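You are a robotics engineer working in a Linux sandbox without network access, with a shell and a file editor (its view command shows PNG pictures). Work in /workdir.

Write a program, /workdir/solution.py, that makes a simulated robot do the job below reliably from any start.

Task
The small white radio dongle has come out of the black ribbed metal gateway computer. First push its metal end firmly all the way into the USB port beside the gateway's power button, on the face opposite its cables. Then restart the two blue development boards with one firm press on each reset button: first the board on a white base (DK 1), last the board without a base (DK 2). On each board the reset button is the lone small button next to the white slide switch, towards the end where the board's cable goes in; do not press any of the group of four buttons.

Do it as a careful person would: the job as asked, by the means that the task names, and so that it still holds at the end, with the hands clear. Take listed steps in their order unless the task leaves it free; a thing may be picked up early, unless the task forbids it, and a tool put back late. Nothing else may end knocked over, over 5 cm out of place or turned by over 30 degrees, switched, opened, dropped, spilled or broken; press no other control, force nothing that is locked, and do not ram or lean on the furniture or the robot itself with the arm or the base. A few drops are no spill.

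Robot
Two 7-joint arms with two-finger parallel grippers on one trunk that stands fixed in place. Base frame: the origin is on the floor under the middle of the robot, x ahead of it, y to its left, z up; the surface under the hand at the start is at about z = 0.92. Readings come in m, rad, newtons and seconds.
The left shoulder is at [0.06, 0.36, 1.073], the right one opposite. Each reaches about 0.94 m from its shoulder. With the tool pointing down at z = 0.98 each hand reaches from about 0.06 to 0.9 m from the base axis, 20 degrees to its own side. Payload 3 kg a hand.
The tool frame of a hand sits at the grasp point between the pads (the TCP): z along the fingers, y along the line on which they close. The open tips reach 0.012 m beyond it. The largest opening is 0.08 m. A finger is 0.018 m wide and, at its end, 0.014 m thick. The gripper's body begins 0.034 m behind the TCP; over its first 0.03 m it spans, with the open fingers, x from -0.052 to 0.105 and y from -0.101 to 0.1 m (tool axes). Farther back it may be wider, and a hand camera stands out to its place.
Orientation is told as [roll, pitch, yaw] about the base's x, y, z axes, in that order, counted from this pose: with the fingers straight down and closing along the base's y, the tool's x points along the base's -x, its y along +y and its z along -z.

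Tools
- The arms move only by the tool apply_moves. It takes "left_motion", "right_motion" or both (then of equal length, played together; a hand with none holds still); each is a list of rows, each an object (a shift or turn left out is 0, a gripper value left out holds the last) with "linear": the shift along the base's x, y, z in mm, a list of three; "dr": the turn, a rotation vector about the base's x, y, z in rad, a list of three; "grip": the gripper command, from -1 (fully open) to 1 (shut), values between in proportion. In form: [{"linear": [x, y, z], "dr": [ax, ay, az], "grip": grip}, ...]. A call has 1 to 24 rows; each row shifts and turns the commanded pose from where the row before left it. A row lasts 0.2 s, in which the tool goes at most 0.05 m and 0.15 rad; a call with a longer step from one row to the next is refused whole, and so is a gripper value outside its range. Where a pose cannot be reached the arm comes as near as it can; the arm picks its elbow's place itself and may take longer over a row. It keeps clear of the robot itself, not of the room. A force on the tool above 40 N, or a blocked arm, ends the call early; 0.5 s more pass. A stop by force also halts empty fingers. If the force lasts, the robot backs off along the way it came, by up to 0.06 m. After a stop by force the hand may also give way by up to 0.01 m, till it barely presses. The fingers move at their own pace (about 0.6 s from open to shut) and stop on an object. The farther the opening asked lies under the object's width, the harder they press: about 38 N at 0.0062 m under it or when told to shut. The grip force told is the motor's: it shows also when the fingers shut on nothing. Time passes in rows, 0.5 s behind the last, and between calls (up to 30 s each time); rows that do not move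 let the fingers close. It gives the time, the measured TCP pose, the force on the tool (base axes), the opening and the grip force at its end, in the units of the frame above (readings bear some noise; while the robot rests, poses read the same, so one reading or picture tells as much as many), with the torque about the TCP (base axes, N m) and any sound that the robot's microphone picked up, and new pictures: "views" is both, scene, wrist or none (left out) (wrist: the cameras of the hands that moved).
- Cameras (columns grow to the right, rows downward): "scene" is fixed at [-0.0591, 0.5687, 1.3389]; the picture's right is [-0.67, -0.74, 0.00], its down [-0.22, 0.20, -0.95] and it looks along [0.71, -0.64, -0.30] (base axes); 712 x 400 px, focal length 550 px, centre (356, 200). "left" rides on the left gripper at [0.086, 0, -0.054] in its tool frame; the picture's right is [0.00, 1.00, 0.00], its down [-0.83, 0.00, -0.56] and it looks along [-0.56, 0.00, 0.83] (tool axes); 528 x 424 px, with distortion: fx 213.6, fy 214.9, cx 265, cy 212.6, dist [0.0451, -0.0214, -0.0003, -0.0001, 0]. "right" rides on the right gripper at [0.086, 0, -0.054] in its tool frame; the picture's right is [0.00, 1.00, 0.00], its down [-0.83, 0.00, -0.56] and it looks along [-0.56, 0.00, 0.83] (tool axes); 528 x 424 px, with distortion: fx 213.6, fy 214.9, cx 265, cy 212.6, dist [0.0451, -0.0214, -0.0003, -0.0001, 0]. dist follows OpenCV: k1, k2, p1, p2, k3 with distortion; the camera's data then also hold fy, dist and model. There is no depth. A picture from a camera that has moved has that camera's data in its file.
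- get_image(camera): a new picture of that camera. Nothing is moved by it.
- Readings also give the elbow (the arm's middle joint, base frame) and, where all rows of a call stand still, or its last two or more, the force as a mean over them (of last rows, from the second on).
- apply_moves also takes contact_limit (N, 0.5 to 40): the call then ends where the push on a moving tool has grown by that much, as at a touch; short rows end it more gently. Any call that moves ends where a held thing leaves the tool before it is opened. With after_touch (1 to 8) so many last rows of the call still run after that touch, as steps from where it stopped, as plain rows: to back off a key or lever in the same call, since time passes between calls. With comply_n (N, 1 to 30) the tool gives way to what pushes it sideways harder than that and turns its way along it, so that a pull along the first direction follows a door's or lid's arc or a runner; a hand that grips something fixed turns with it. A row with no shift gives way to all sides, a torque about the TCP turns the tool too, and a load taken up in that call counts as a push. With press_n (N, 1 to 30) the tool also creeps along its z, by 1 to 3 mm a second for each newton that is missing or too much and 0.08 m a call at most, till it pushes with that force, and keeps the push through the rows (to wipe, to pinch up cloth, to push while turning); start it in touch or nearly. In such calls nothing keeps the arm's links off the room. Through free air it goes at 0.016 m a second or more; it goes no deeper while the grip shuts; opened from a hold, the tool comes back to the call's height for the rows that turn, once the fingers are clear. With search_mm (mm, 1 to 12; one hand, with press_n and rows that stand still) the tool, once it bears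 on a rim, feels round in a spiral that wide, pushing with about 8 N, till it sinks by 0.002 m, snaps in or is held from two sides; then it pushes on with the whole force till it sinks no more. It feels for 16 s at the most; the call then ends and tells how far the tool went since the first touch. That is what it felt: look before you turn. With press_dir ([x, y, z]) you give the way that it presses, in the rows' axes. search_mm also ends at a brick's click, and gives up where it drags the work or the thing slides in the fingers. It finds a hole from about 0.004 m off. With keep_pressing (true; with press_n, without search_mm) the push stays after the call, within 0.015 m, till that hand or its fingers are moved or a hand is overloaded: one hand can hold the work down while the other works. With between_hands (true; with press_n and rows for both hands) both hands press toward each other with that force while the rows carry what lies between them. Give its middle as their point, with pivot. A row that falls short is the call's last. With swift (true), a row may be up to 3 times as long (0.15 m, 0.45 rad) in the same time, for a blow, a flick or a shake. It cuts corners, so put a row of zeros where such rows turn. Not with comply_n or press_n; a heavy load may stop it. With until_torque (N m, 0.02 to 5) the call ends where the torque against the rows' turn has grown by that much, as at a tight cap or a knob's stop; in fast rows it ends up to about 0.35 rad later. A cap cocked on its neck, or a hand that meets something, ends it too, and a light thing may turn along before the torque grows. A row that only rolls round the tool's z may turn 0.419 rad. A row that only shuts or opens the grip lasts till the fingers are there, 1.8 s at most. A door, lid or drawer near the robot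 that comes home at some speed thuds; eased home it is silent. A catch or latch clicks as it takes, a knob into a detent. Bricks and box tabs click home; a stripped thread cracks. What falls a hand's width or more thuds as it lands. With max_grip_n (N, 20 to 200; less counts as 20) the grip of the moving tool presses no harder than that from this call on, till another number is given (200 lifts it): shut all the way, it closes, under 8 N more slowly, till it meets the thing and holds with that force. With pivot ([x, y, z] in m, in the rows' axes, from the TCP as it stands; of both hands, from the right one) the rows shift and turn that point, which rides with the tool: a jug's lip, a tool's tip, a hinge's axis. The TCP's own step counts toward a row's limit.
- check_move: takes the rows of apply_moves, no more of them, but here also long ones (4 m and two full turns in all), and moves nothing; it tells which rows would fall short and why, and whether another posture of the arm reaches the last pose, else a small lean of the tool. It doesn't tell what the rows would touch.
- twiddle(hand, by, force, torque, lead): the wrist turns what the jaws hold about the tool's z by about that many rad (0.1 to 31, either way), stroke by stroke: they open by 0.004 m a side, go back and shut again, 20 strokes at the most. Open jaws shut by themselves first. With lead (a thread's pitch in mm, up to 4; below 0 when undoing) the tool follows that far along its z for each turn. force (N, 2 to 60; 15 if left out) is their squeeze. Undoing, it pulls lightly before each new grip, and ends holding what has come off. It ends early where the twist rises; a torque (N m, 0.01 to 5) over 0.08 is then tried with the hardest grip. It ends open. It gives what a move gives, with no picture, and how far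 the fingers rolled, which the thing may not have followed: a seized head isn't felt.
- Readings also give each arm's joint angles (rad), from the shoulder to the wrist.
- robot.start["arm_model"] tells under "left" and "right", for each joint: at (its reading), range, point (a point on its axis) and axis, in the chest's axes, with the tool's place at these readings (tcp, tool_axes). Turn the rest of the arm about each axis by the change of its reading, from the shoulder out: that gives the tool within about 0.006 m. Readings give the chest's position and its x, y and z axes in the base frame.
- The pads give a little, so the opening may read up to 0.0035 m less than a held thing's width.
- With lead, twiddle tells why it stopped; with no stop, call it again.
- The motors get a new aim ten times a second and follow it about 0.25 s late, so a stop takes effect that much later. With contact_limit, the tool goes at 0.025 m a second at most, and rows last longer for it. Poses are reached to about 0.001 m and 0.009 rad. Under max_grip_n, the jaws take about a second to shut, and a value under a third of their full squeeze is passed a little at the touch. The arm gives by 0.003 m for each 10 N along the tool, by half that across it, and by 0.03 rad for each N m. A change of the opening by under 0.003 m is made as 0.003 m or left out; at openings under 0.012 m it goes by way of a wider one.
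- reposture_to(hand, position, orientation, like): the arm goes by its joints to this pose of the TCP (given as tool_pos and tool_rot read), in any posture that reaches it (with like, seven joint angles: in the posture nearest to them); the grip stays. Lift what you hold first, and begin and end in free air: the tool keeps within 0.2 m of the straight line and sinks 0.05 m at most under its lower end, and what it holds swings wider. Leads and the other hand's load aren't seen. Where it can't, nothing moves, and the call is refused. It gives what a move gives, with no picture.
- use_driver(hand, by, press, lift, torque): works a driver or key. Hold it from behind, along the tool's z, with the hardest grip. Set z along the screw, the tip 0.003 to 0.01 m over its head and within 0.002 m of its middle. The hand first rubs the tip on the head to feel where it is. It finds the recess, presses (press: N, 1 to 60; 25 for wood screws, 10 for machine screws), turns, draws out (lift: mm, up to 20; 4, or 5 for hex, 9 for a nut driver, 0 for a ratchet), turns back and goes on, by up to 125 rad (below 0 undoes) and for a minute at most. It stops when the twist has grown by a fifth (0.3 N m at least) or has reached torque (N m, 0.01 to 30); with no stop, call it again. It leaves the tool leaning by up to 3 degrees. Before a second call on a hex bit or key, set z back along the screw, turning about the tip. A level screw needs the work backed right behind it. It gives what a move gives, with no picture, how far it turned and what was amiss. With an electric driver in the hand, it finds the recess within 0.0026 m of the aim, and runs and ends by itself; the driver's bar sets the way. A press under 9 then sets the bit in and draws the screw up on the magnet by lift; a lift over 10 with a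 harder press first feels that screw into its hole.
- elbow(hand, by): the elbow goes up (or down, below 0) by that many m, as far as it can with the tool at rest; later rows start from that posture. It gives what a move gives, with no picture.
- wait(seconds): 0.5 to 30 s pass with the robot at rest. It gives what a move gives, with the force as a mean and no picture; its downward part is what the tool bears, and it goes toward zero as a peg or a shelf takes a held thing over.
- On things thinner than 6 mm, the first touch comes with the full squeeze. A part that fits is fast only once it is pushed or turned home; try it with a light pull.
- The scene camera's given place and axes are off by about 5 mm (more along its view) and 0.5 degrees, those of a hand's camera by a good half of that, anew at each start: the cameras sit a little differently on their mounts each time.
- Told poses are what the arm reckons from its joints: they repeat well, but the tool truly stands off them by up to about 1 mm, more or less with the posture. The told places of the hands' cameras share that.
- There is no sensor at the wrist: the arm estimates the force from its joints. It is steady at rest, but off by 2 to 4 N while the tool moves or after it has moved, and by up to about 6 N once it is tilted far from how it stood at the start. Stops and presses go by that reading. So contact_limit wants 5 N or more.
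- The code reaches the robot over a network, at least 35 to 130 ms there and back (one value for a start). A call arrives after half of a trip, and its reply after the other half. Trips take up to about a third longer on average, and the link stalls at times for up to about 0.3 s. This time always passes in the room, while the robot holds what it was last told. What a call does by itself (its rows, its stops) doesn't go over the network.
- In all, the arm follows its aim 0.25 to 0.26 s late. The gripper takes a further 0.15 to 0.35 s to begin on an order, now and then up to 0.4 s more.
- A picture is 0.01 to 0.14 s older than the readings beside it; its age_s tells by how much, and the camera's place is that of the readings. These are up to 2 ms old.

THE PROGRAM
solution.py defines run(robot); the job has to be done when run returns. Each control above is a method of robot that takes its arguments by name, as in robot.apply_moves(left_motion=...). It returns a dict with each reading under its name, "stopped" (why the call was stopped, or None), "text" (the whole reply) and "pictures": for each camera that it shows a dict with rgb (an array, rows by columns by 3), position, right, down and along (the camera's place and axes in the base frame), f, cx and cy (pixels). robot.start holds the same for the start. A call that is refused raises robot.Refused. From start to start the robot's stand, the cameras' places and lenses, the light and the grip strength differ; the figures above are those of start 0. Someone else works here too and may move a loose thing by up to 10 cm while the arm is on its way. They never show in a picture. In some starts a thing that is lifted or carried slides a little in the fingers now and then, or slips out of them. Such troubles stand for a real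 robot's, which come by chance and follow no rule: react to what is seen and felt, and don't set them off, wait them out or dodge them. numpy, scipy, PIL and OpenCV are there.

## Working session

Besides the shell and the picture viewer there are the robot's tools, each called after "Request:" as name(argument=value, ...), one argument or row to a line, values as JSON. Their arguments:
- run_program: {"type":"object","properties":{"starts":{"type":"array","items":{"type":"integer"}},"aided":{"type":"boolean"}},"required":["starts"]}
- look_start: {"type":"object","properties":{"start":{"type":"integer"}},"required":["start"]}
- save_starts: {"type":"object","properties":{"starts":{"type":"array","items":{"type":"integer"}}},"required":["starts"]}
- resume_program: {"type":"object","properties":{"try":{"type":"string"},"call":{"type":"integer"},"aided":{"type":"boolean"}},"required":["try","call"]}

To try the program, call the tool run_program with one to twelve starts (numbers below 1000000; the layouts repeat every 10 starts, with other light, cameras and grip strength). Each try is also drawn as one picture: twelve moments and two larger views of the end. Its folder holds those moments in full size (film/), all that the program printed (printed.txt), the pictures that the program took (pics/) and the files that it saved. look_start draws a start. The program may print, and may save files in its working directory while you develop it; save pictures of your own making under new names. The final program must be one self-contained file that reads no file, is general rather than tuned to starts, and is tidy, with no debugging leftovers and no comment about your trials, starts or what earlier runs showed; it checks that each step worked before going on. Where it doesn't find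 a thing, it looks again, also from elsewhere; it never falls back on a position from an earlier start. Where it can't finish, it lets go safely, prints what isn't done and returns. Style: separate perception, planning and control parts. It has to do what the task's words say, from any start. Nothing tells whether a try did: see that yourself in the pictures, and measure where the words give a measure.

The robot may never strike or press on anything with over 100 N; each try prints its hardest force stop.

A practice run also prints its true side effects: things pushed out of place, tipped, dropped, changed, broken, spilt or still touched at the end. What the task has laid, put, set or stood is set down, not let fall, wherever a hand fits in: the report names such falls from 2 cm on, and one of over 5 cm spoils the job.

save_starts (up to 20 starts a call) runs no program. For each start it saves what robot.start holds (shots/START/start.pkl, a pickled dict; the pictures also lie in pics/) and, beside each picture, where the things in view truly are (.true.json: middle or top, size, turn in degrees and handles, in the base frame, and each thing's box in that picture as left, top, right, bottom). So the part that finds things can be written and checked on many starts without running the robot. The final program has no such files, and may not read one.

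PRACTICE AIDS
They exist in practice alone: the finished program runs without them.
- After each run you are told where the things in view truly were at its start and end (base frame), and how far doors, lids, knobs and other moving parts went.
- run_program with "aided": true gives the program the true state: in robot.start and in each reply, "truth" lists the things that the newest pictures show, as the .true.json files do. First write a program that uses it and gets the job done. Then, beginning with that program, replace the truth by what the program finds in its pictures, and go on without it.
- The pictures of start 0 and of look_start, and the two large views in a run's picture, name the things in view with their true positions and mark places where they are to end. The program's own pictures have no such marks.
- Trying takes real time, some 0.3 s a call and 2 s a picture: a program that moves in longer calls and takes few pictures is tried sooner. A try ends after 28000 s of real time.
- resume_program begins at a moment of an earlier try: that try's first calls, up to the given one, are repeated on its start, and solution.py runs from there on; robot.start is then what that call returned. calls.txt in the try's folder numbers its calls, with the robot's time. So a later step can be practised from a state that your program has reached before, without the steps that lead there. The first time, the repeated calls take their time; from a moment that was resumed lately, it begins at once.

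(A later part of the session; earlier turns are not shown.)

Request:
run_program(
  starts=[50,51,52,53,54,55,56,57,58,59],
)

```text
start 50: the program ran to its end; ended at 124 s after 92 calls; force stops 0; side effects: none; picture: runs/034_start50/film.png
truly, at the start (base frame, m): radio dongle middle [0.431, 0.05, 0.924], turned -90.0 degrees; antenna middle [0.592, 0.218, 1.053], turned -90.0 degrees; antenna middle [0.593, 0.27, 1.052], turned -90.0 degrees; antenna middle [0.592, 0.167, 1.052], turned -90.0 degrees; antenna middle [0.593, 0.321, 1.052], turned -90.0 degrees; antenna middle [0.643, 0.218, 1.052], turned -90.0 degrees; antenna middle [0.643, 0.269, 1.052], turned -90.0 degrees; antenna middle [0.642, 0.166, 1.053], turned -90.0 degrees; antenna middle [0.644, 0.321, 1.053], turned -90.0 degrees; pack 02 battery plug middle [0.572, 0.428, 1.032], turned -179.0 degrees; battery lead middle [0.564, 0.418, 0.997]; sensor node middle [0.573, 0.218, 0.94], turned -90.0 degrees; sensor node middle [0.573, 0.269, 0.94], turned -90.0 degrees; sensor node middle [0.572, 0.166, 0.94], turned -90.0 degrees; laptop escape key middle [0.635, -0.255, 0.948], slid to -0.0 (shut 0.0, open 0.002); battery lead middle [0.673, 0.213, 0.964]
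truly, at the end (base frame, m): radio dongle middle [0.694, 0.044, 0.944], turned -90.0 degrees; pack 02 battery plug middle [0.572, 0.428, 1.032], turned -179.0 degrees; ribbon cable connector middle [0.518, -0.084, 0.923], turned -35.0 degrees; antenna middle [0.592, 0.167, 1.052], turned -90.0 degrees; development board middle [0.568, -0.029, 0.926], turned -92.0 degrees; ribbon cable middle [0.566, -0.078, 0.922]; battery lead middle [0.564, 0.418, 0.997]; pack 01 battery plug middle [0.554, 0.5, 0.99], turned -174.0 degrees; antenna middle [0.593, 0.321, 1.052], turned -90.0 degrees; development board middle [0.574, 0.056, 0.929], turned -87.0 degrees; ribbon cable connector middle [0.614, -0.082, 0.923], turned -65.0 degrees; antistatic bag middle [0.607, -0.172, 0.929], turned -90.0 degrees; antenna middle [0.642, 0.166, 1.053], turned -90.0 degrees; antenna middle [0.593, 0.27, 1.052], turned -90.0 degrees; antenna middle [0.592, 0.218, 1.053], turned -90.0 degrees; battery lead middle [0.554, 0.472, 0.956]
truly, parts that move: laptop escape key slides from 0 (shut) to 2 (open) mm: -0 at the start, -0 to -0 on the way, -0 at the end; laptop lid turns from 0 (shut) to 135 (open) degrees: 113.5 at the start, 113.5 to 113.5 on the way, 113.5 at the end; laptop space key slides from 0 (shut) to 2 (open) mm: -0 at the start, -0 to -0 on the way, -0 at the end; laptop refresh key slides from 0 (shut) to 2 (open) mm: -0 at the start, -0 to -0 on the way, -0 at the end; left board reset button slides from 0 (shut) to 1 (open) mm: -0 at the start, -0 to 0.8 on the way, -0 at the end; right board reset button slides from 0 (shut) to 1 (open) mm: -0 at the start, -0 to 0.8 on the way, -0 at the end; right board switch slides from 0 (shut) to 5 (open) mm: 5 at the start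, 5 to 5 on the way, 5 at the end; right board third button slides from 0 (shut) to 1 (open) mm: -0 at the start, -0 to -0 on the way, -0 at the end
Done: get the hands ready.
Done: plug the dongle into the gateway.
Done: restart DK 1.
Done: restart DK 2.

start 51: the program ran to its end; ended at 116 s after 86 calls; force stops 0; side effects: none; picture: runs/034_start51/film.png
truly, at the start (base frame, m): radio dongle middle [0.331, -0.05, 0.924], turned -90.0 degrees; left board reset button middle [0.465, -0.022, 0.934], slid to -0.0 (shut 0.0, open 0.001); antenna middle [0.544, 0.221, 1.053], turned -90.0 degrees; antenna middle [0.543, 0.169, 1.052], turned -90.0 degrees; antenna middle [0.493, 0.221, 1.052], turned -90.0 degrees; antenna middle [0.493, 0.17, 1.052], turned -90.0 degrees; antenna middle [0.543, 0.118, 1.052], turned -90.0 degrees; antenna middle [0.492, 0.118, 1.053], turned -90.0 degrees; pack 02 battery plug middle [0.472, 0.328, 1.032], turned -179.0 degrees; battery lead middle [0.57, 0.241, 0.96]; antenna middle [0.542, 0.066, 1.053], turned -90.0 degrees; battery lead middle [0.579, 0.16, 0.958]; battery pack middle [0.63, 0.213, 0.949], turned -90.0 degrees; pack 08 battery plug middle [0.569, 0.155, 0.954], turned 172.0 degrees; battery pack middle [0.629, 0.276, 0.949], turned -90.0 degrees; antenna middle [0.492, 0.067, 1.052], turned -90.0 degrees
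truly, at the end (base frame, m): radio dongle middle [0.592, -0.056, 0.944], turned -90.0 degrees; left board reset button middle [0.465, -0.019, 0.934], slid to -0.0 (shut 0.0, open 0.001); antenna middle [0.492, 0.067, 1.052], turned -90.0 degrees; antenna middle [0.542, 0.066, 1.053], turned -90.0 degrees; antenna middle [0.492, 0.118, 1.053], turned -90.0 degrees; antenna middle [0.543, 0.118, 1.052], turned -90.0 degrees; left board switch middle [0.451, -0.019, 0.936], slid to 0.005 (shut 0.0, open 0.005); antenna middle [0.493, 0.17, 1.052], turned -90.0 degrees; development board middle [0.474, -0.043, 0.929], turned -88.0 degrees; pack 02 battery plug middle [0.472, 0.328, 1.032], turned -179.0 degrees; antenna middle [0.543, 0.169, 1.052], turned -90.0 degrees; development board middle [0.468, -0.129, 0.926], turned -92.0 degrees; pack 01 battery plug middle [0.454, 0.4, 0.99], turned -174.0 degrees; sensor node middle [0.472, 0.067, 0.94], turned -90.0 degrees; board plug middle [0.556, -0.036, 0.932], turned 92.0 degrees; sensor node middle [0.523, 0.066, 0.94], turned -90.0 degrees
truly, parts that move: left board reset button slides from 0 (shut) to 1 (open) mm: -0 at the start, -0 to 0.8 on the way, -0 at the end; laptop escape key slides from 0 (shut) to 2 (open) mm: -0 at the start, -0 to -0 on the way, -0 at the end; laptop lid turns from 0 (shut) to 135 (open) degrees: 113.5 at the start, 113.5 to 113.5 on the way, 113.5 at the end; laptop refresh key slides from 0 (shut) to 2 (open) mm: -0 at the start, -0 to -0 on the way, -0 at the end; laptop space key slides from 0 (shut) to 2 (open) mm: -0 at the start, -0 to -0 on the way, -0 at the end; left board switch slides from 0 (shut) to 5 (open) mm: 5 at the start, 5 to 5 on the way, 5 at the end; right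 board reset button slides from 0 (shut) to 1 (open) mm: -0 at the start, -0 to 0.8 on the way, -0 at the end; right board switch slides from 0 (shut) to 5 (open) mm: 5 at the start, 5 to 5 on the way, 5 at the end
Done: get the hands ready.
Done: plug the dongle into the gateway.
Done: restart DK 1.
Done: restart DK 2.

start 52: the program ran to its end; ended at 119 s after 87 calls; force stops 0; side effects: none; picture: runs/034_start52/film.png
truly, at the start (base frame, m): radio dongle middle [0.381, -0.05, 0.924], turned -90.0 degrees; gateway front port middle [0.662, -0.056, 0.944], turned -90.0 degrees; antenna middle [0.594, 0.221, 1.053], turned -90.0 degrees; antenna middle [0.593, 0.169, 1.052], turned -90.0 degrees; antenna middle [0.543, 0.221, 1.052], turned -90.0 degrees; antenna middle [0.543, 0.17, 1.052], turned -90.0 degrees; antenna middle [0.593, 0.118, 1.052], turned -90.0 degrees; antenna middle [0.542, 0.118, 1.053], turned -90.0 degrees; pack 02 battery plug middle [0.522, 0.328, 1.032], turned -179.0 degrees; battery lead middle [0.621, 0.241, 0.96]; antenna middle [0.592, 0.066, 1.053], turned -90.0 degrees; battery lead middle [0.629, 0.16, 0.958]; battery pack middle [0.68, 0.212, 0.949], turned -90.0 degrees; battery pack middle [0.679, 0.276, 0.949], turned -90.0 degrees; battery lead middle [0.514, 0.318, 0.997]; antenna middle [0.542, 0.067, 1.052], turned -90.0 degrees
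truly, at the end (base frame, m): radio dongle middle [0.641, -0.056, 0.944], turned -90.0 degrees; antenna middle [0.542, 0.067, 1.052], turned -90.0 degrees; antenna middle [0.542, 0.118, 1.053], turned -90.0 degrees; antenna middle [0.592, 0.066, 1.053], turned -90.0 degrees; left board switch middle [0.502, -0.019, 0.936], slid to 0.005 (shut 0.0, open 0.005); antenna middle [0.593, 0.118, 1.052], turned -90.0 degrees; antenna middle [0.543, 0.17, 1.052], turned -90.0 degrees; development board middle [0.524, -0.044, 0.929], turned -88.0 degrees; pack 02 battery plug middle [0.522, 0.328, 1.032], turned -179.0 degrees; pack 01 battery plug middle [0.504, 0.4, 0.99], turned -174.0 degrees; development board middle [0.518, -0.13, 0.926], turned -92.0 degrees; sensor node middle [0.522, 0.066, 0.94], turned -90.0 degrees; ribbon cable connector middle [0.468, -0.184, 0.923], turned -35.0 degrees; antenna middle [0.593, 0.169, 1.052], turned -90.0 degrees; ribbon cable middle [0.516, -0.178, 0.922]; board plug middle [0.606, -0.037, 0.932], turned 92.0 degrees
truly, parts that move: laptop escape key slides from 0 (shut) to 2 (open) mm: -0 at the start, -0 to -0 on the way, -0 at the end; laptop space key slides from 0 (shut) to 2 (open) mm: -0 at the start, -0 to -0 on the way, -0 at the end; laptop refresh key slides from 0 (shut) to 2 (open) mm: -0 at the start, -0 to -0 on the way, -0 at the end; left board switch slides from 0 (shut) to 5 (open) mm: 5 at the start, 5 to 5 on the way, 5 at the end; left board reset button slides from 0 (shut) to 1 (open) mm: -0 at the start, -0 to 0.8 on the way, -0 at the end; right board reset button slides from 0 (shut) to 1 (open) mm: -0 at the start, -0 to 0.8 on the way, -0 at the end; right board switch slides from 0 (shut)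 to 5 (open) mm: 5 at the start, 5 to 5 on the way, 5 at the end; right board third button slides from 0 (shut) to 1 (open) mm: -0 at the start, -0 to -0 on the way, -0 at the end
Done: get the hands ready.
Done: plug the dongle into the gateway.
Done: restart DK 1.
Done: restart DK 2.

start 53: the program ran to its end; ended at 126 s after 91 calls; force stops 0; side effects: none; picture: runs/034_start53/film.png
truly, at the start (base frame, m): radio dongle middle [0.381, 0.0, 0.924], turned -90.0 degrees; antenna middle [0.543, 0.271, 1.052], turned -90.0 degrees; antenna middle [0.594, 0.271, 1.053], turned -90.0 degrees; antenna middle [0.543, 0.22, 1.052], turned -90.0 degrees; antenna middle [0.593, 0.219, 1.052], turned -90.0 degrees; antenna middle [0.542, 0.168, 1.053], turned -90.0 degrees; pack 02 battery plug middle [0.522, 0.378, 1.032], turned -179.0 degrees; antenna middle [0.593, 0.168, 1.052], turned -90.0 degrees; battery lead middle [0.514, 0.368, 0.997]; antenna middle [0.542, 0.117, 1.052], turned -90.0 degrees; antenna middle [0.592, 0.116, 1.053], turned -90.0 degrees; battery lead middle [0.62, 0.291, 0.96]; battery lead middle [0.629, 0.21, 0.958]; battery pack middle [0.564, 0.359, 0.949], turned -90.0 degrees; sensor node middle [0.524, 0.271, 0.94], turned -90.0 degrees; sensor node middle [0.574, 0.271, 0.94], turned -90.0 degrees
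truly, at the end (base frame, m): radio dongle middle [0.642, -0.006, 0.944], turned -90.0 degrees; antenna middle [0.542, 0.117, 1.052], turned -90.0 degrees; left board second button middle [0.471, 0.019, 0.934], slid to -0.0 (shut 0.0, open 0.001); pack 02 battery plug middle [0.522, 0.378, 1.032], turned -179.0 degrees; left board send button middle [0.471, 0.029, 0.934], slid to -0.0 (shut 0.0, open 0.001); antenna middle [0.592, 0.116, 1.053], turned -90.0 degrees; antenna middle [0.542, 0.168, 1.053], turned -90.0 degrees; ribbon cable connector middle [0.468, -0.134, 0.923], turned -35.0 degrees; development board middle [0.524, 0.006, 0.929], turned -88.0 degrees; development board middle [0.518, -0.08, 0.926], turned -92.0 degrees; pack 01 battery plug middle [0.504, 0.45, 0.99], turned -174.0 degrees; ribbon cable middle [0.516, -0.128, 0.922]; battery lead middle [0.514, 0.368, 0.997]; antenna middle [0.593, 0.168, 1.052], turned -90.0 degrees; ribbon cable connector middle [0.564, -0.132, 0.923], turned -65.0 degrees; antenna middle [0.543, 0.271, 1.052], turned -90.0 degrees
truly, parts that move: laptop escape key slides from 0 (shut) to 2 (open) mm: -0 at the start, -0 to -0 on the way, -0 at the end; left board second button slides from 0 (shut) to 1 (open) mm: -0 at the start, -0 to -0 on the way, -0 at the end; left board send button slides from 0 (shut) to 1 (open) mm: -0 at the start, -0 to -0 on the way, -0 at the end; left board reset button slides from 0 (shut) to 1 (open) mm: -0 at the start, -0 to 0.8 on the way, -0 at the end; right board reset button slides from 0 (shut) to 1 (open) mm: -0 at the start, -0 to 0.8 on the way, -0 at the end; right board switch slides from 0 (shut) to 5 (open) mm: 5 at the start, 5 to 5 on the way, 5 at the end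; right board third button slides from 0 (shut) to 1 (open) mm: -0 at the start, -0 to -0 on the way, -0 at the end; right board fourth button slides from 0 (shut) to 1 (open) mm: -0 at the start, -0 to -0 on the way, -0 at the end
Done: get the hands ready.
Done: plug the dongle into the gateway.
Done: restart DK 1.
Done: restart DK 2.

start 54: the program ran to its end; ended at 122 s after 89 calls; force stops 0; side effects: none; picture: runs/034_start54/film.png
truly, at the start (base frame, m): radio dongle middle [0.431, 0.05, 0.924], turned -90.0 degrees; antenna middle [0.593, 0.27, 1.052], turned -90.0 degrees; antenna middle [0.593, 0.321, 1.052], turned -90.0 degrees; antenna middle [0.592, 0.218, 1.053], turned -90.0 degrees; antenna middle [0.643, 0.269, 1.052], turned -90.0 degrees; antenna middle [0.644, 0.321, 1.053], turned -90.0 degrees; antenna middle [0.643, 0.218, 1.052], turned -90.0 degrees; antenna middle [0.592, 0.167, 1.052], turned -90.0 degrees; pack 02 battery plug middle [0.572, 0.428, 1.032], turned -179.0 degrees; antenna middle [0.642, 0.166, 1.053], turned -90.0 degrees; battery lead middle [0.564, 0.418, 0.997]; battery lead middle [0.67, 0.341, 0.96]; battery lead middle [0.673, 0.213, 0.964]; sensor node middle [0.573, 0.27, 0.94], turned -90.0 degrees; sensor node middle [0.574, 0.321, 0.94], turned -90.0 degrees; battery pack middle [0.614, 0.409, 0.949], turned -90.0 degrees
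truly, at the end (base frame, m): radio dongle middle [0.692, 0.044, 0.944], turned -90.0 degrees; pack 02 battery plug middle [0.572, 0.428, 1.032], turned -179.0 degrees; ribbon cable connector middle [0.518, -0.084, 0.923], turned -35.0 degrees; antenna middle [0.592, 0.167, 1.052], turned -90.0 degrees; development board middle [0.568, -0.029, 0.926], turned -92.0 degrees; ribbon cable middle [0.566, -0.078, 0.922]; battery lead middle [0.564, 0.418, 0.997]; pack 01 battery plug middle [0.554, 0.5, 0.99], turned -174.0 degrees; antenna middle [0.593, 0.321, 1.052], turned -90.0 degrees; development board middle [0.574, 0.057, 0.929], turned -87.0 degrees; ribbon cable connector middle [0.614, -0.082, 0.923], turned -65.0 degrees; antistatic bag middle [0.607, -0.172, 0.929], turned -90.0 degrees; antenna middle [0.642, 0.166, 1.053], turned -90.0 degrees; antenna middle [0.593, 0.27, 1.052], turned -90.0 degrees; battery lead middle [0.554, 0.472, 0.956]; antenna middle [0.592, 0.218, 1.053], turned -90.0 degrees
truly, parts that move: laptop escape key slides from 0 (shut) to 2 (open) mm: -0 at the start, -0 to -0 on the way, -0 at the end; left board reset button slides from 0 (shut) to 1 (open) mm: -0 at the start, -0 to 0.8 on the way, -0 at the end; right board reset button slides from 0 (shut) to 1 (open) mm: -0 at the start, -0 to 0.8 on the way, -0 at the end; right board switch slides from 0 (shut) to 5 (open) mm: 5 at the start, 5 to 5 on the way, 5 at the end; right board third button slides from 0 (shut) to 1 (open) mm: -0 at the start, -0 to -0 on the way, -0 at the end; right board fourth button slides from 0 (shut) to 1 (open) mm: -0 at the start, -0 to -0 on the way, -0 at the end; left board switch slides from 0 (shut) to 5 (open) mm: 5 at the start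, 5 to 5 on the way, 5 at the end; right board send button slides from 0 (shut) to 1 (open) mm: -0 at the start, -0 to -0 on the way, -0 at the end
Done: get the hands ready.
Done: plug the dongle into the gateway.
Done: restart DK 1.
Done: restart DK 2.

start 55: the program ran to its end; ended at 130 s after 91 calls; force stops 0; side effects: none; picture: runs/034_start55/film.png
truly, at the start (base frame, m): radio dongle middle [0.331, -0.05, 0.924], turned -90.0 degrees; gateway front port middle [0.612, -0.056, 0.944], turned -90.0 degrees; right board reset button middle [0.461, -0.104, 0.927], slid to -0.0 (shut 0.0, open 0.001); antenna middle [0.493, 0.17, 1.052], turned -90.0 degrees; antenna middle [0.492, 0.118, 1.053], turned -90.0 degrees; antenna middle [0.493, 0.221, 1.052], turned -90.0 degrees; antenna middle [0.543, 0.169, 1.052], turned -90.0 degrees; antenna middle [0.543, 0.118, 1.052], turned -90.0 degrees; antenna middle [0.492, 0.067, 1.052], turned -90.0 degrees; antenna middle [0.544, 0.221, 1.053], turned -90.0 degrees; antenna middle [0.542, 0.066, 1.053], turned -90.0 degrees; laptop lid middle [0.636, -0.526, 1.07], turned to 113.5 degrees (shut 0.0, open 135.0); pack 02 battery plug middle [0.472, 0.328, 1.032], turned -179.0 degrees; laptop escape key middle [0.535, -0.355, 0.948], slid to -0.0 (shut 0.0, open 0.002); battery lead middle [0.464, 0.318, 0.997]; battery lead middle [0.573, 0.113, 0.964]
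truly, at the end (base frame, m): radio dongle middle [0.592, -0.056, 0.944], turned -90.0 degrees; gateway front port middle [0.612, -0.056, 0.944], turned -90.0 degrees; antenna middle [0.492, 0.067, 1.052], turned -90.0 degrees; antenna middle [0.542, 0.066, 1.053], turned -90.0 degrees; antenna middle [0.492, 0.118, 1.053], turned -90.0 degrees; antenna middle [0.543, 0.118, 1.052], turned -90.0 degrees; antenna middle [0.493, 0.17, 1.052], turned -90.0 degrees; development board middle [0.473, -0.044, 0.929], turned -88.0 degrees; pack 02 battery plug middle [0.472, 0.328, 1.032], turned -179.0 degrees; antenna middle [0.543, 0.169, 1.052], turned -90.0 degrees; development board middle [0.468, -0.129, 0.926], turned -92.0 degrees; pack 01 battery plug middle [0.454, 0.4, 0.99], turned -174.0 degrees; sensor node middle [0.472, 0.066, 0.94], turned -90.0 degrees; board plug middle [0.555, -0.037, 0.932], turned 92.0 degrees; sensor node middle [0.523, 0.066, 0.94], turned -90.0 degrees; ribbon cable connector middle [0.418, -0.184, 0.923], turned -35.0 degrees
truly, parts that move: right board reset button slides from 0 (shut) to 1 (open) mm: -0 at the start, -0 to 0.8 on the way, -0 at the end; laptop lid turns from 0 (shut) to 135 (open) degrees: 113.5 at the start, 113.5 to 113.5 on the way, 113.5 at the end; laptop escape key slides from 0 (shut) to 2 (open) mm: -0 at the start, -0 to -0 on the way, -0 at the end; laptop refresh key slides from 0 (shut) to 2 (open) mm: -0 at the start, -0 to -0 on the way, -0 at the end; laptop space key slides from 0 (shut) to 2 (open) mm: -0 at the start, -0 to -0 on the way, -0 at the end; laptop backspace key slides from 0 (shut) to 2 (open) mm: -0 at the start, -0 to -0 on the way, -0 at the end; laptop delete key slides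 from 0 (shut) to 2 (open) mm: -0 at the start, -0 to -0 on the way, -0 at the end; left board reset button slides from 0 (shut) to 1 (open) mm: -0 at the start, -0 to 0.8 on the way, -0 at the end
Done: get the hands ready.
Done: plug the dongle into the gateway.
Done: restart DK 1.
Done: restart DK 2.

start 56: the program ran to its end; ended at 118 s after 88 calls; force stops 0; side effects: none; picture: runs/034_start56/film.png
truly, at the start (base frame, m): radio dongle middle [0.381, -0.05, 0.924], turned -90.0 degrees; gateway front port middle [0.662, -0.056, 0.944], turned -90.0 degrees; right board reset button middle [0.511, -0.104, 0.927], slid to -0.0 (shut 0.0, open 0.001); antenna middle [0.593, 0.169, 1.052], turned -90.0 degrees; antenna middle [0.594, 0.221, 1.053], turned -90.0 degrees; antenna middle [0.593, 0.118, 1.052], turned -90.0 degrees; antenna middle [0.543, 0.17, 1.052], turned -90.0 degrees; antenna middle [0.543, 0.221, 1.052], turned -90.0 degrees; antenna middle [0.542, 0.118, 1.053], turned -90.0 degrees; antenna middle [0.592, 0.066, 1.053], turned -90.0 degrees; antenna middle [0.542, 0.067, 1.052], turned -90.0 degrees; pack 02 battery plug middle [0.522, 0.328, 1.032], turned -179.0 degrees; battery lead middle [0.629, 0.16, 0.958]; battery lead middle [0.621, 0.241, 0.96]; battery lead middle [0.623, 0.113, 0.964]; antistatic bag middle [0.557, -0.272, 0.929], turned -90.0 degrees
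truly, at the end (base frame, m): radio dongle middle [0.642, -0.056, 0.944], turned -90.0 degrees; right board reset button middle [0.511, -0.104, 0.927], slid to -0.0 (shut 0.0, open 0.001); antenna middle [0.542, 0.067, 1.052], turned -90.0 degrees; antenna middle [0.542, 0.118, 1.053], turned -90.0 degrees; antenna middle [0.592, 0.066, 1.053], turned -90.0 degrees; left board fourth button middle [0.483, -0.03, 0.934], slid to -0.0 (shut 0.0, open 0.001); left board third button middle [0.483, -0.02, 0.934], slid to -0.0 (shut 0.0, open 0.001); antenna middle [0.593, 0.118, 1.052], turned -90.0 degrees; right board third button middle [0.479, -0.103, 0.927], slid to -0.0 (shut 0.0, open 0.001); right board switch middle [0.497, -0.103, 0.929], slid to 0.005 (shut 0.0, open 0.005); antenna middle [0.543, 0.17, 1.052], turned -90.0 degrees; development board middle [0.524, -0.043, 0.929], turned -87.0 degrees; pack 02 battery plug middle [0.522, 0.328, 1.032], turned -179.0 degrees; pack 01 battery plug middle [0.504, 0.4, 0.99], turned -174.0 degrees; development board middle [0.518, -0.129, 0.926], turned -92.0 degrees; sensor node middle [0.522, 0.066, 0.94], turned -90.0 degrees
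truly, parts that move: right board reset button slides from 0 (shut) to 1 (open) mm: -0 at the start, -0 to 0.8 on the way, -0 at the end; laptop escape key slides from 0 (shut) to 2 (open) mm: -0 at the start, -0 to -0 on the way, -0 at the end; right board switch slides from 0 (shut) to 5 (open) mm: 5 at the start, 5 to 5 on the way, 5 at the end; right board third button slides from 0 (shut) to 1 (open) mm: -0 at the start, -0 to -0 on the way, -0 at the end; laptop space key slides from 0 (shut) to 2 (open) mm: -0 at the start, -0 to -0 on the way, -0 at the end; laptop refresh key slides from 0 (shut) to 2 (open) mm: -0 at the start, -0 to -0 on the way, -0 at the end; left board fourth button slides from 0 (shut) to 1 (open) mm: -0 at the start, -0 to -0 on the way, -0 at the end; left board third button slides from 0 (shut) to 1 (open) mm: -0 at the start, -0 to -0 on the way, -0 at the end
Done: get the hands ready.
Done: plug the dongle into the gateway.
Done: restart DK 1.
Done: restart DK 2.

start 57: the program ran to its end; ended at 121 s after 91 calls; force stops 0; side effects: none; picture: runs/034_start57/film.png
truly, at the start (base frame, m): radio dongle middle [0.381, 0.0, 0.924], turned -90.0 degrees; gateway front port middle [0.662, -0.006, 0.944], turned -90.0 degrees; antenna middle [0.542, 0.168, 1.053], turned -90.0 degrees; antenna middle [0.593, 0.168, 1.052], turned -90.0 degrees; antenna middle [0.543, 0.22, 1.052], turned -90.0 degrees; antenna middle [0.593, 0.219, 1.052], turned -90.0 degrees; antenna middle [0.592, 0.116, 1.053], turned -90.0 degrees; antenna middle [0.542, 0.117, 1.052], turned -90.0 degrees; antenna middle [0.543, 0.271, 1.052], turned -90.0 degrees; antenna middle [0.594, 0.271, 1.053], turned -90.0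 degrees; battery lead middle [0.623, 0.163, 0.964]; pack 02 battery plug middle [0.522, 0.378, 1.032], turned -179.0 degrees; battery lead middle [0.629, 0.21, 0.958]; pack 08 battery plug middle [0.619, 0.204, 0.954], turned 172.0 degrees; battery lead middle [0.621, 0.291, 0.96]; battery lead middle [0.514, 0.368, 0.997]
truly, at the end (base frame, m): radio dongle middle [0.643, -0.006, 0.944], turned -90.0 degrees; gateway front port middle [0.663, -0.006, 0.944], turned -90.0 degrees; antenna middle [0.542, 0.117, 1.052], turned -90.0 degrees; pack 02 battery plug middle [0.522, 0.378, 1.032], turned -179.0 degrees; antenna middle [0.592, 0.116, 1.053], turned -90.0 degrees; antenna middle [0.542, 0.168, 1.053], turned -90.0 degrees; ribbon cable connector middle [0.468, -0.134, 0.923], turned -35.0 degrees; development board middle [0.524, 0.007, 0.929], turned -87.0 degrees; development board middle [0.518, -0.079, 0.926], turned -92.0 degrees; pack 01 battery plug middle [0.504, 0.45, 0.99], turned -174.0 degrees; ribbon cable middle [0.516, -0.128, 0.922]; battery lead middle [0.514, 0.368, 0.997]; antenna middle [0.593, 0.168, 1.052], turned -90.0 degrees; ribbon cable connector middle [0.564, -0.132, 0.923], turned -65.0 degrees; antenna middle [0.543, 0.271, 1.052], turned -90.0 degrees; board plug middle [0.599, -0.078, 0.925], turned 88.0 degrees
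truly, parts that move: laptop escape key slides from 0 (shut) to 2 (open) mm: -0 at the start, -0 to -0 on the way, -0 at the end; laptop refresh key slides from 0 (shut) to 2 (open) mm: -0 at the start, -0 to -0 on the way, -0 at the end; laptop lid turns from 0 (shut) to 135 (open) degrees: 113.5 at the start, 113.5 to 113.5 on the way, 113.5 at the end; left board reset button slides from 0 (shut) to 1 (open) mm: -0 at the start, -0 to 0.8 on the way, -0 at the end; right board reset button slides from 0 (shut) to 1 (open) mm: -0 at the start, -0 to 0.8 on the way, -0 at the end; right board switch slides from 0 (shut) to 5 (open) mm: 5 at the start, 5 to 5 on the way, 5 at the end; right board third button slides from 0 (shut) to 1 (open) mm: -0 at the start, -0 to -0 on the way, -0 at the end; right board fourth button slides from 0 (shut) to 1 (open) mm: -0 at the start, -0 to -0 on the way, -0 at the end
Done: get the hands ready.
Done: plug the dongle into the gateway.
Done: restart DK 1.
Done: restart DK 2.

start 58: the program ran to its end; ended at 121 s after 89 calls; force stops 0; side effects: none; picture: runs/034_start58/film.png
truly, at the start (base frame, m): radio dongle middle [0.431, 0.05, 0.924], turned -90.0 degrees; antenna middle [0.592, 0.218, 1.053], turned -90.0 degrees; antenna middle [0.593, 0.27, 1.052], turned -90.0 degrees; antenna middle [0.592, 0.167, 1.052], turned -90.0 degrees; antenna middle [0.593, 0.321, 1.052], turned -90.0 degrees; antenna middle [0.643, 0.218, 1.052], turned -90.0 degrees; antenna middle [0.643, 0.269, 1.052], turned -90.0 degrees; antenna middle [0.642, 0.166, 1.053], turned -90.0 degrees; antenna middle [0.644, 0.321, 1.053], turned -90.0 degrees; pack 02 battery plug middle [0.572, 0.428, 1.032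], turned -179.0 degrees; laptop escape key middle [0.635, -0.255, 0.948], slid to -0.0 (shut 0.0, open 0.002); laptop lid middle [0.736, -0.426, 1.07], turned to 113.5 degrees (shut 0.0, open 135.0); antistatic bag middle [0.607, -0.172, 0.929], turned -90.0 degrees; battery lead middle [0.564, 0.418, 0.997]; laptop network plug middle [0.701, -0.266, 0.936], turned 90.0 degrees; battery lead middle [0.673, 0.213, 0.964]
truly, at the end (base frame, m): radio dongle middle [0.692, 0.044, 0.944], turned -90.0 degrees; pack 02 battery plug middle [0.572, 0.428, 1.032], turned -179.0 degrees; ribbon cable connector middle [0.518, -0.084, 0.923], turned -35.0 degrees; antenna middle [0.592, 0.167, 1.052], turned -90.0 degrees; development board middle [0.568, -0.029, 0.926], turned -92.0 degrees; ribbon cable middle [0.566, -0.078, 0.922]; battery lead middle [0.564, 0.418, 0.997]; pack 01 battery plug middle [0.554, 0.5, 0.99], turned -174.0 degrees; antenna middle [0.593, 0.321, 1.052], turned -90.0 degrees; development board middle [0.574, 0.057, 0.929], turned -87.0 degrees; ribbon cable connector middle [0.614, -0.082, 0.923], turned -65.0 degrees; antistatic bag middle [0.607, -0.172, 0.929], turned -90.0 degrees; antenna middle [0.642, 0.166, 1.053], turned -90.0 degrees; antenna middle [0.592, 0.218, 1.053], turned -90.0 degrees; antenna middle [0.593, 0.27, 1.052], turned -90.0 degrees; battery lead middle [0.554, 0.472, 0.956]
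truly, parts that move: laptop escape key slides from 0 (shut) to 2 (open) mm: -0 at the start, -0 to -0 on the way, -0 at the end; laptop lid turns from 0 (shut) to 135 (open) degrees: 113.5 at the start, 113.5 to 113.5 on the way, 113.5 at the end; laptop refresh key slides from 0 (shut) to 2 (open) mm: -0 at the start, -0 to -0 on the way, -0 at the end; left board reset button slides from 0 (shut) to 1 (open) mm: -0 at the start, -0 to 0.8 on the way, -0 at the end; right board reset button slides from 0 (shut) to 1 (open) mm: -0 at the start, -0 to 0.8 on the way, -0 at the end; right board switch slides from 0 (shut) to 5 (open) mm: 5 at the start, 5 to 5 on the way, 5 at the end; right board third button slides from 0 (shut) to 1 (open) mm: -0 at the start, -0 to -0 on the way, -0 at the end; right board fourth button slides from 0 (shut) to 1 (open) mm: -0 at the start, -0 to -0 on the way, -0 at the end
Done: get the hands ready.
Done: plug the dongle into the gateway.
Done: restart DK 1.
Done: restart DK 2.

start 59: the program ran to its end; ended at 124 s after 93 calls; force stops 0; side effects: none; picture: runs/034_start59/film.png
truly, at the start (base frame, m): radio dongle middle [0.331, -0.05, 0.924], turned -90.0 degrees; antenna middle [0.543, 0.118, 1.052], turned -90.0 degrees; antenna middle [0.542, 0.066, 1.053], turned -90.0 degrees; antenna middle [0.543, 0.169, 1.052], turned -90.0 degrees; antenna middle [0.492, 0.118, 1.053], turned -90.0 degrees; antenna middle [0.492, 0.067, 1.052], turned -90.0 degrees; antenna middle [0.493, 0.17, 1.052], turned -90.0 degrees; antenna middle [0.544, 0.221, 1.053], turned -90.0 degrees; antenna middle [0.493, 0.221, 1.052], turned -90.0 degrees; battery lead middle [0.573, 0.113, 0.964]; battery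 lead middle [0.579, 0.16, 0.958]; pack 08 battery plug middle [0.569, 0.154, 0.954], turned 172.0 degrees; battery pack middle [0.632, 0.085, 0.949], turned -90.0 degrees; battery pack middle [0.634, 0.149, 0.949], turned -90.0 degrees; antistatic bag middle [0.507, -0.272, 0.929], turned -90.0 degrees; laptop escape key middle [0.535, -0.355, 0.948], slid to -0.0 (shut 0.0, open 0.002)
truly, at the end (base frame, m): radio dongle middle [0.592, -0.056, 0.944], turned -90.0 degrees; antenna middle [0.492, 0.067, 1.052], turned -90.0 degrees; antenna middle [0.542, 0.066, 1.053], turned -90.0 degrees; antenna middle [0.492, 0.118, 1.053], turned -90.0 degrees; antenna middle [0.543, 0.118, 1.052], turned -90.0 degrees; left board third button middle [0.433, -0.021, 0.934], slid to -0.0 (shut 0.0, open 0.001); antenna middle [0.493, 0.17, 1.052], turned -90.0 degrees; development board middle [0.474, -0.043, 0.929], turned -87.0 degrees; right board third button middle [0.429, -0.103, 0.927], slid to -0.0 (shut 0.0, open 0.001); pack 02 battery plug middle [0.472, 0.328, 1.032], turned -179.0 degrees; right board fourth button middle [0.429, -0.113, 0.927], slid to -0.0 (shut 0.0, open 0.001); antenna middle [0.543, 0.169, 1.052], turned -90.0 degrees; development board middle [0.468, -0.13, 0.926], turned -92.0 degrees; sensor node middle [0.472, 0.066, 0.94], turned -90.0 degrees; board plug middle [0.556, -0.035, 0.932], turned 93.0 degrees; sensor node middle [0.523, 0.066, 0.94], turned -90.0 degrees
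truly, parts that move: laptop escape key slides from 0 (shut) to 2 (open) mm: -0 at the start, -0 to -0 on the way, -0 at the end; right board fourth button slides from 0 (shut) to 1 (open) mm: -0 at the start, -0 to -0 on the way, -0 at the end; right board third button slides from 0 (shut) to 1 (open) mm: -0 at the start, -0 to -0 on the way, -0 at the end; laptop refresh key slides from 0 (shut) to 2 (open) mm: -0 at the start, -0 to -0 on the way, -0 at the end; left board third button slides from 0 (shut) to 1 (open) mm: -0 at the start, -0 to -0 on the way, -0 at the end; left board reset button slides from 0 (shut) to 1 (open) mm: -0 at the start, -0 to 0.8 on the way, -0 at the end; right board reset button slides from 0 (shut) to 1 (open) mm: -0 at the start, -0 to 0.8 on the way, -0 at the end; right board switch slides from 0 (shut) to 5 (open) mm: 5 at the start, 5 to 5 on the way, 5 at the end
Done: get the hands ready.
Done: plug the dongle into the gateway.
Done: restart DK 1.
Done: restart DK 2.
```

View /workdir/runs/034_start50/film.png

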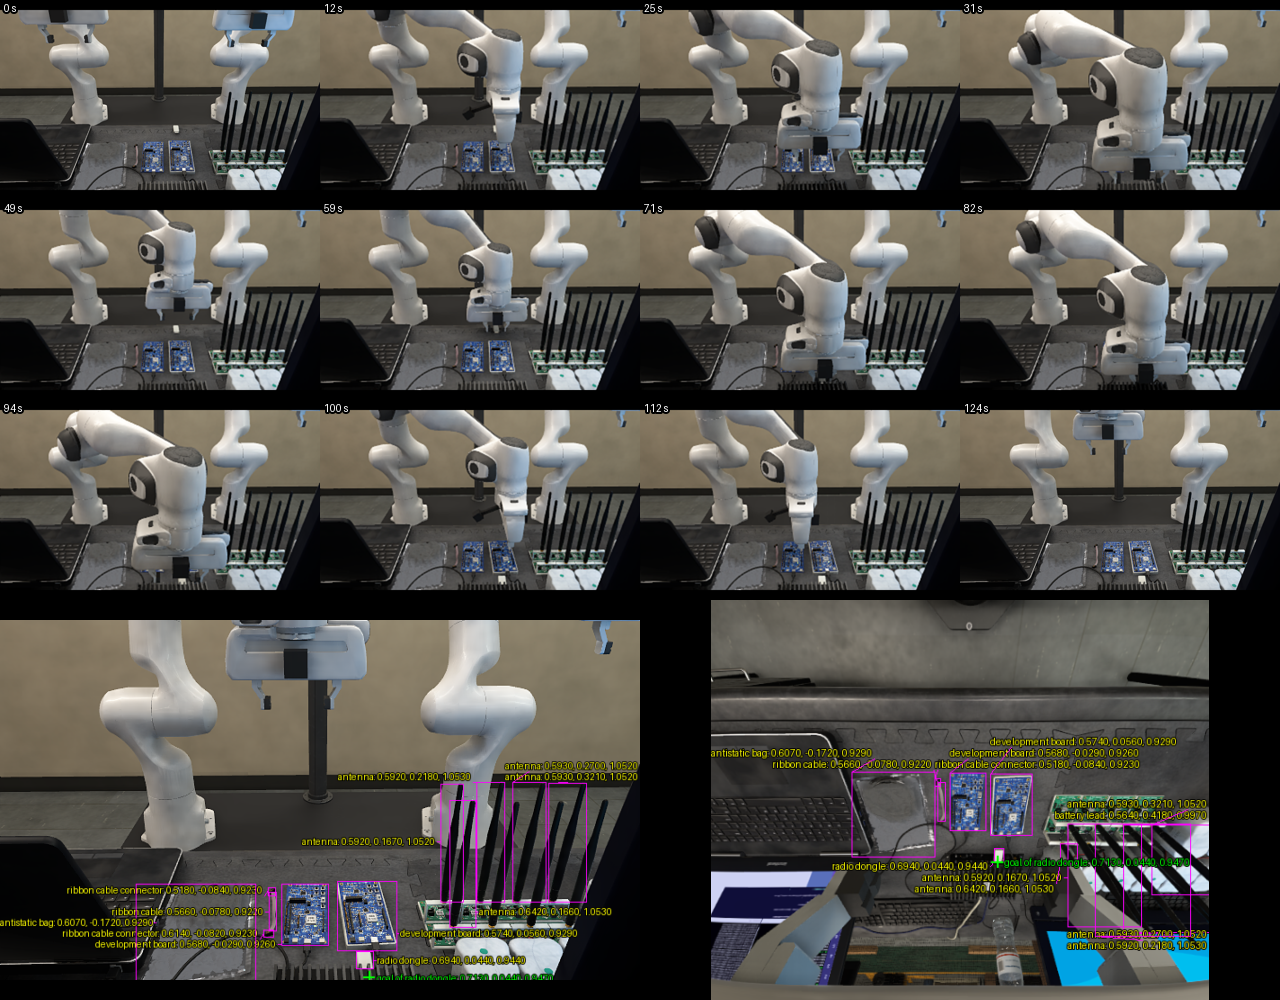

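```bash
cd /workdir; ls runs/034_start50; tail -32 runs/034_start50/calls.txt | cut -c1-260; for d in runs/034_start5*; do echo $d; grep -c -i snap $d/calls.txt; grep -c -i click $d/calls.txt; done
```

```text
calls.txt
film
film.png
pics
printed.txt
solution.py
61 86.0 s apply_moves
62 88.0 s apply_moves
63 89.4 s apply_moves
64 90.4 s apply_moves
65 90.5 s get_image
66 92.3 s apply_moves
67 92.3 s get_image
68 94.2 s apply_moves
69 94.2 s get_image
70 95.2 s apply_moves
71 98.8 s apply_moves
72 98.9 s get_image
73 100.3 s apply_moves
74 100.3 s get_image
75 101.4 s apply_moves
76 102.3 s apply_moves
77 104.7 s apply_moves
78 105.9 s apply_moves
79 107.1 s apply_moves
80 108.3 s apply_moves
81 109.1 s apply_moves
82 110.9 s apply_moves
83 110.9 s get_image
84 112.3 s apply_moves
85 112.4 s get_image
86 113.4 s apply_moves
87 115.8 s apply_moves
88 117.0 s apply_moves
89 118.2 s apply_moves
90 119.4 s apply_moves
91 120.6 s apply_moves
92 124.0 s apply_moves
runs/034_start50
0
0
runs/034_start51
0
0
runs/034_start52
0
0
runs/034_start53
0
0
runs/034_start54
0
0
runs/034_start55
0
0
runs/034_start56
0
0
runs/034_start57
0
0
runs/034_start58
0
0
runs/034_start59
0
0
```

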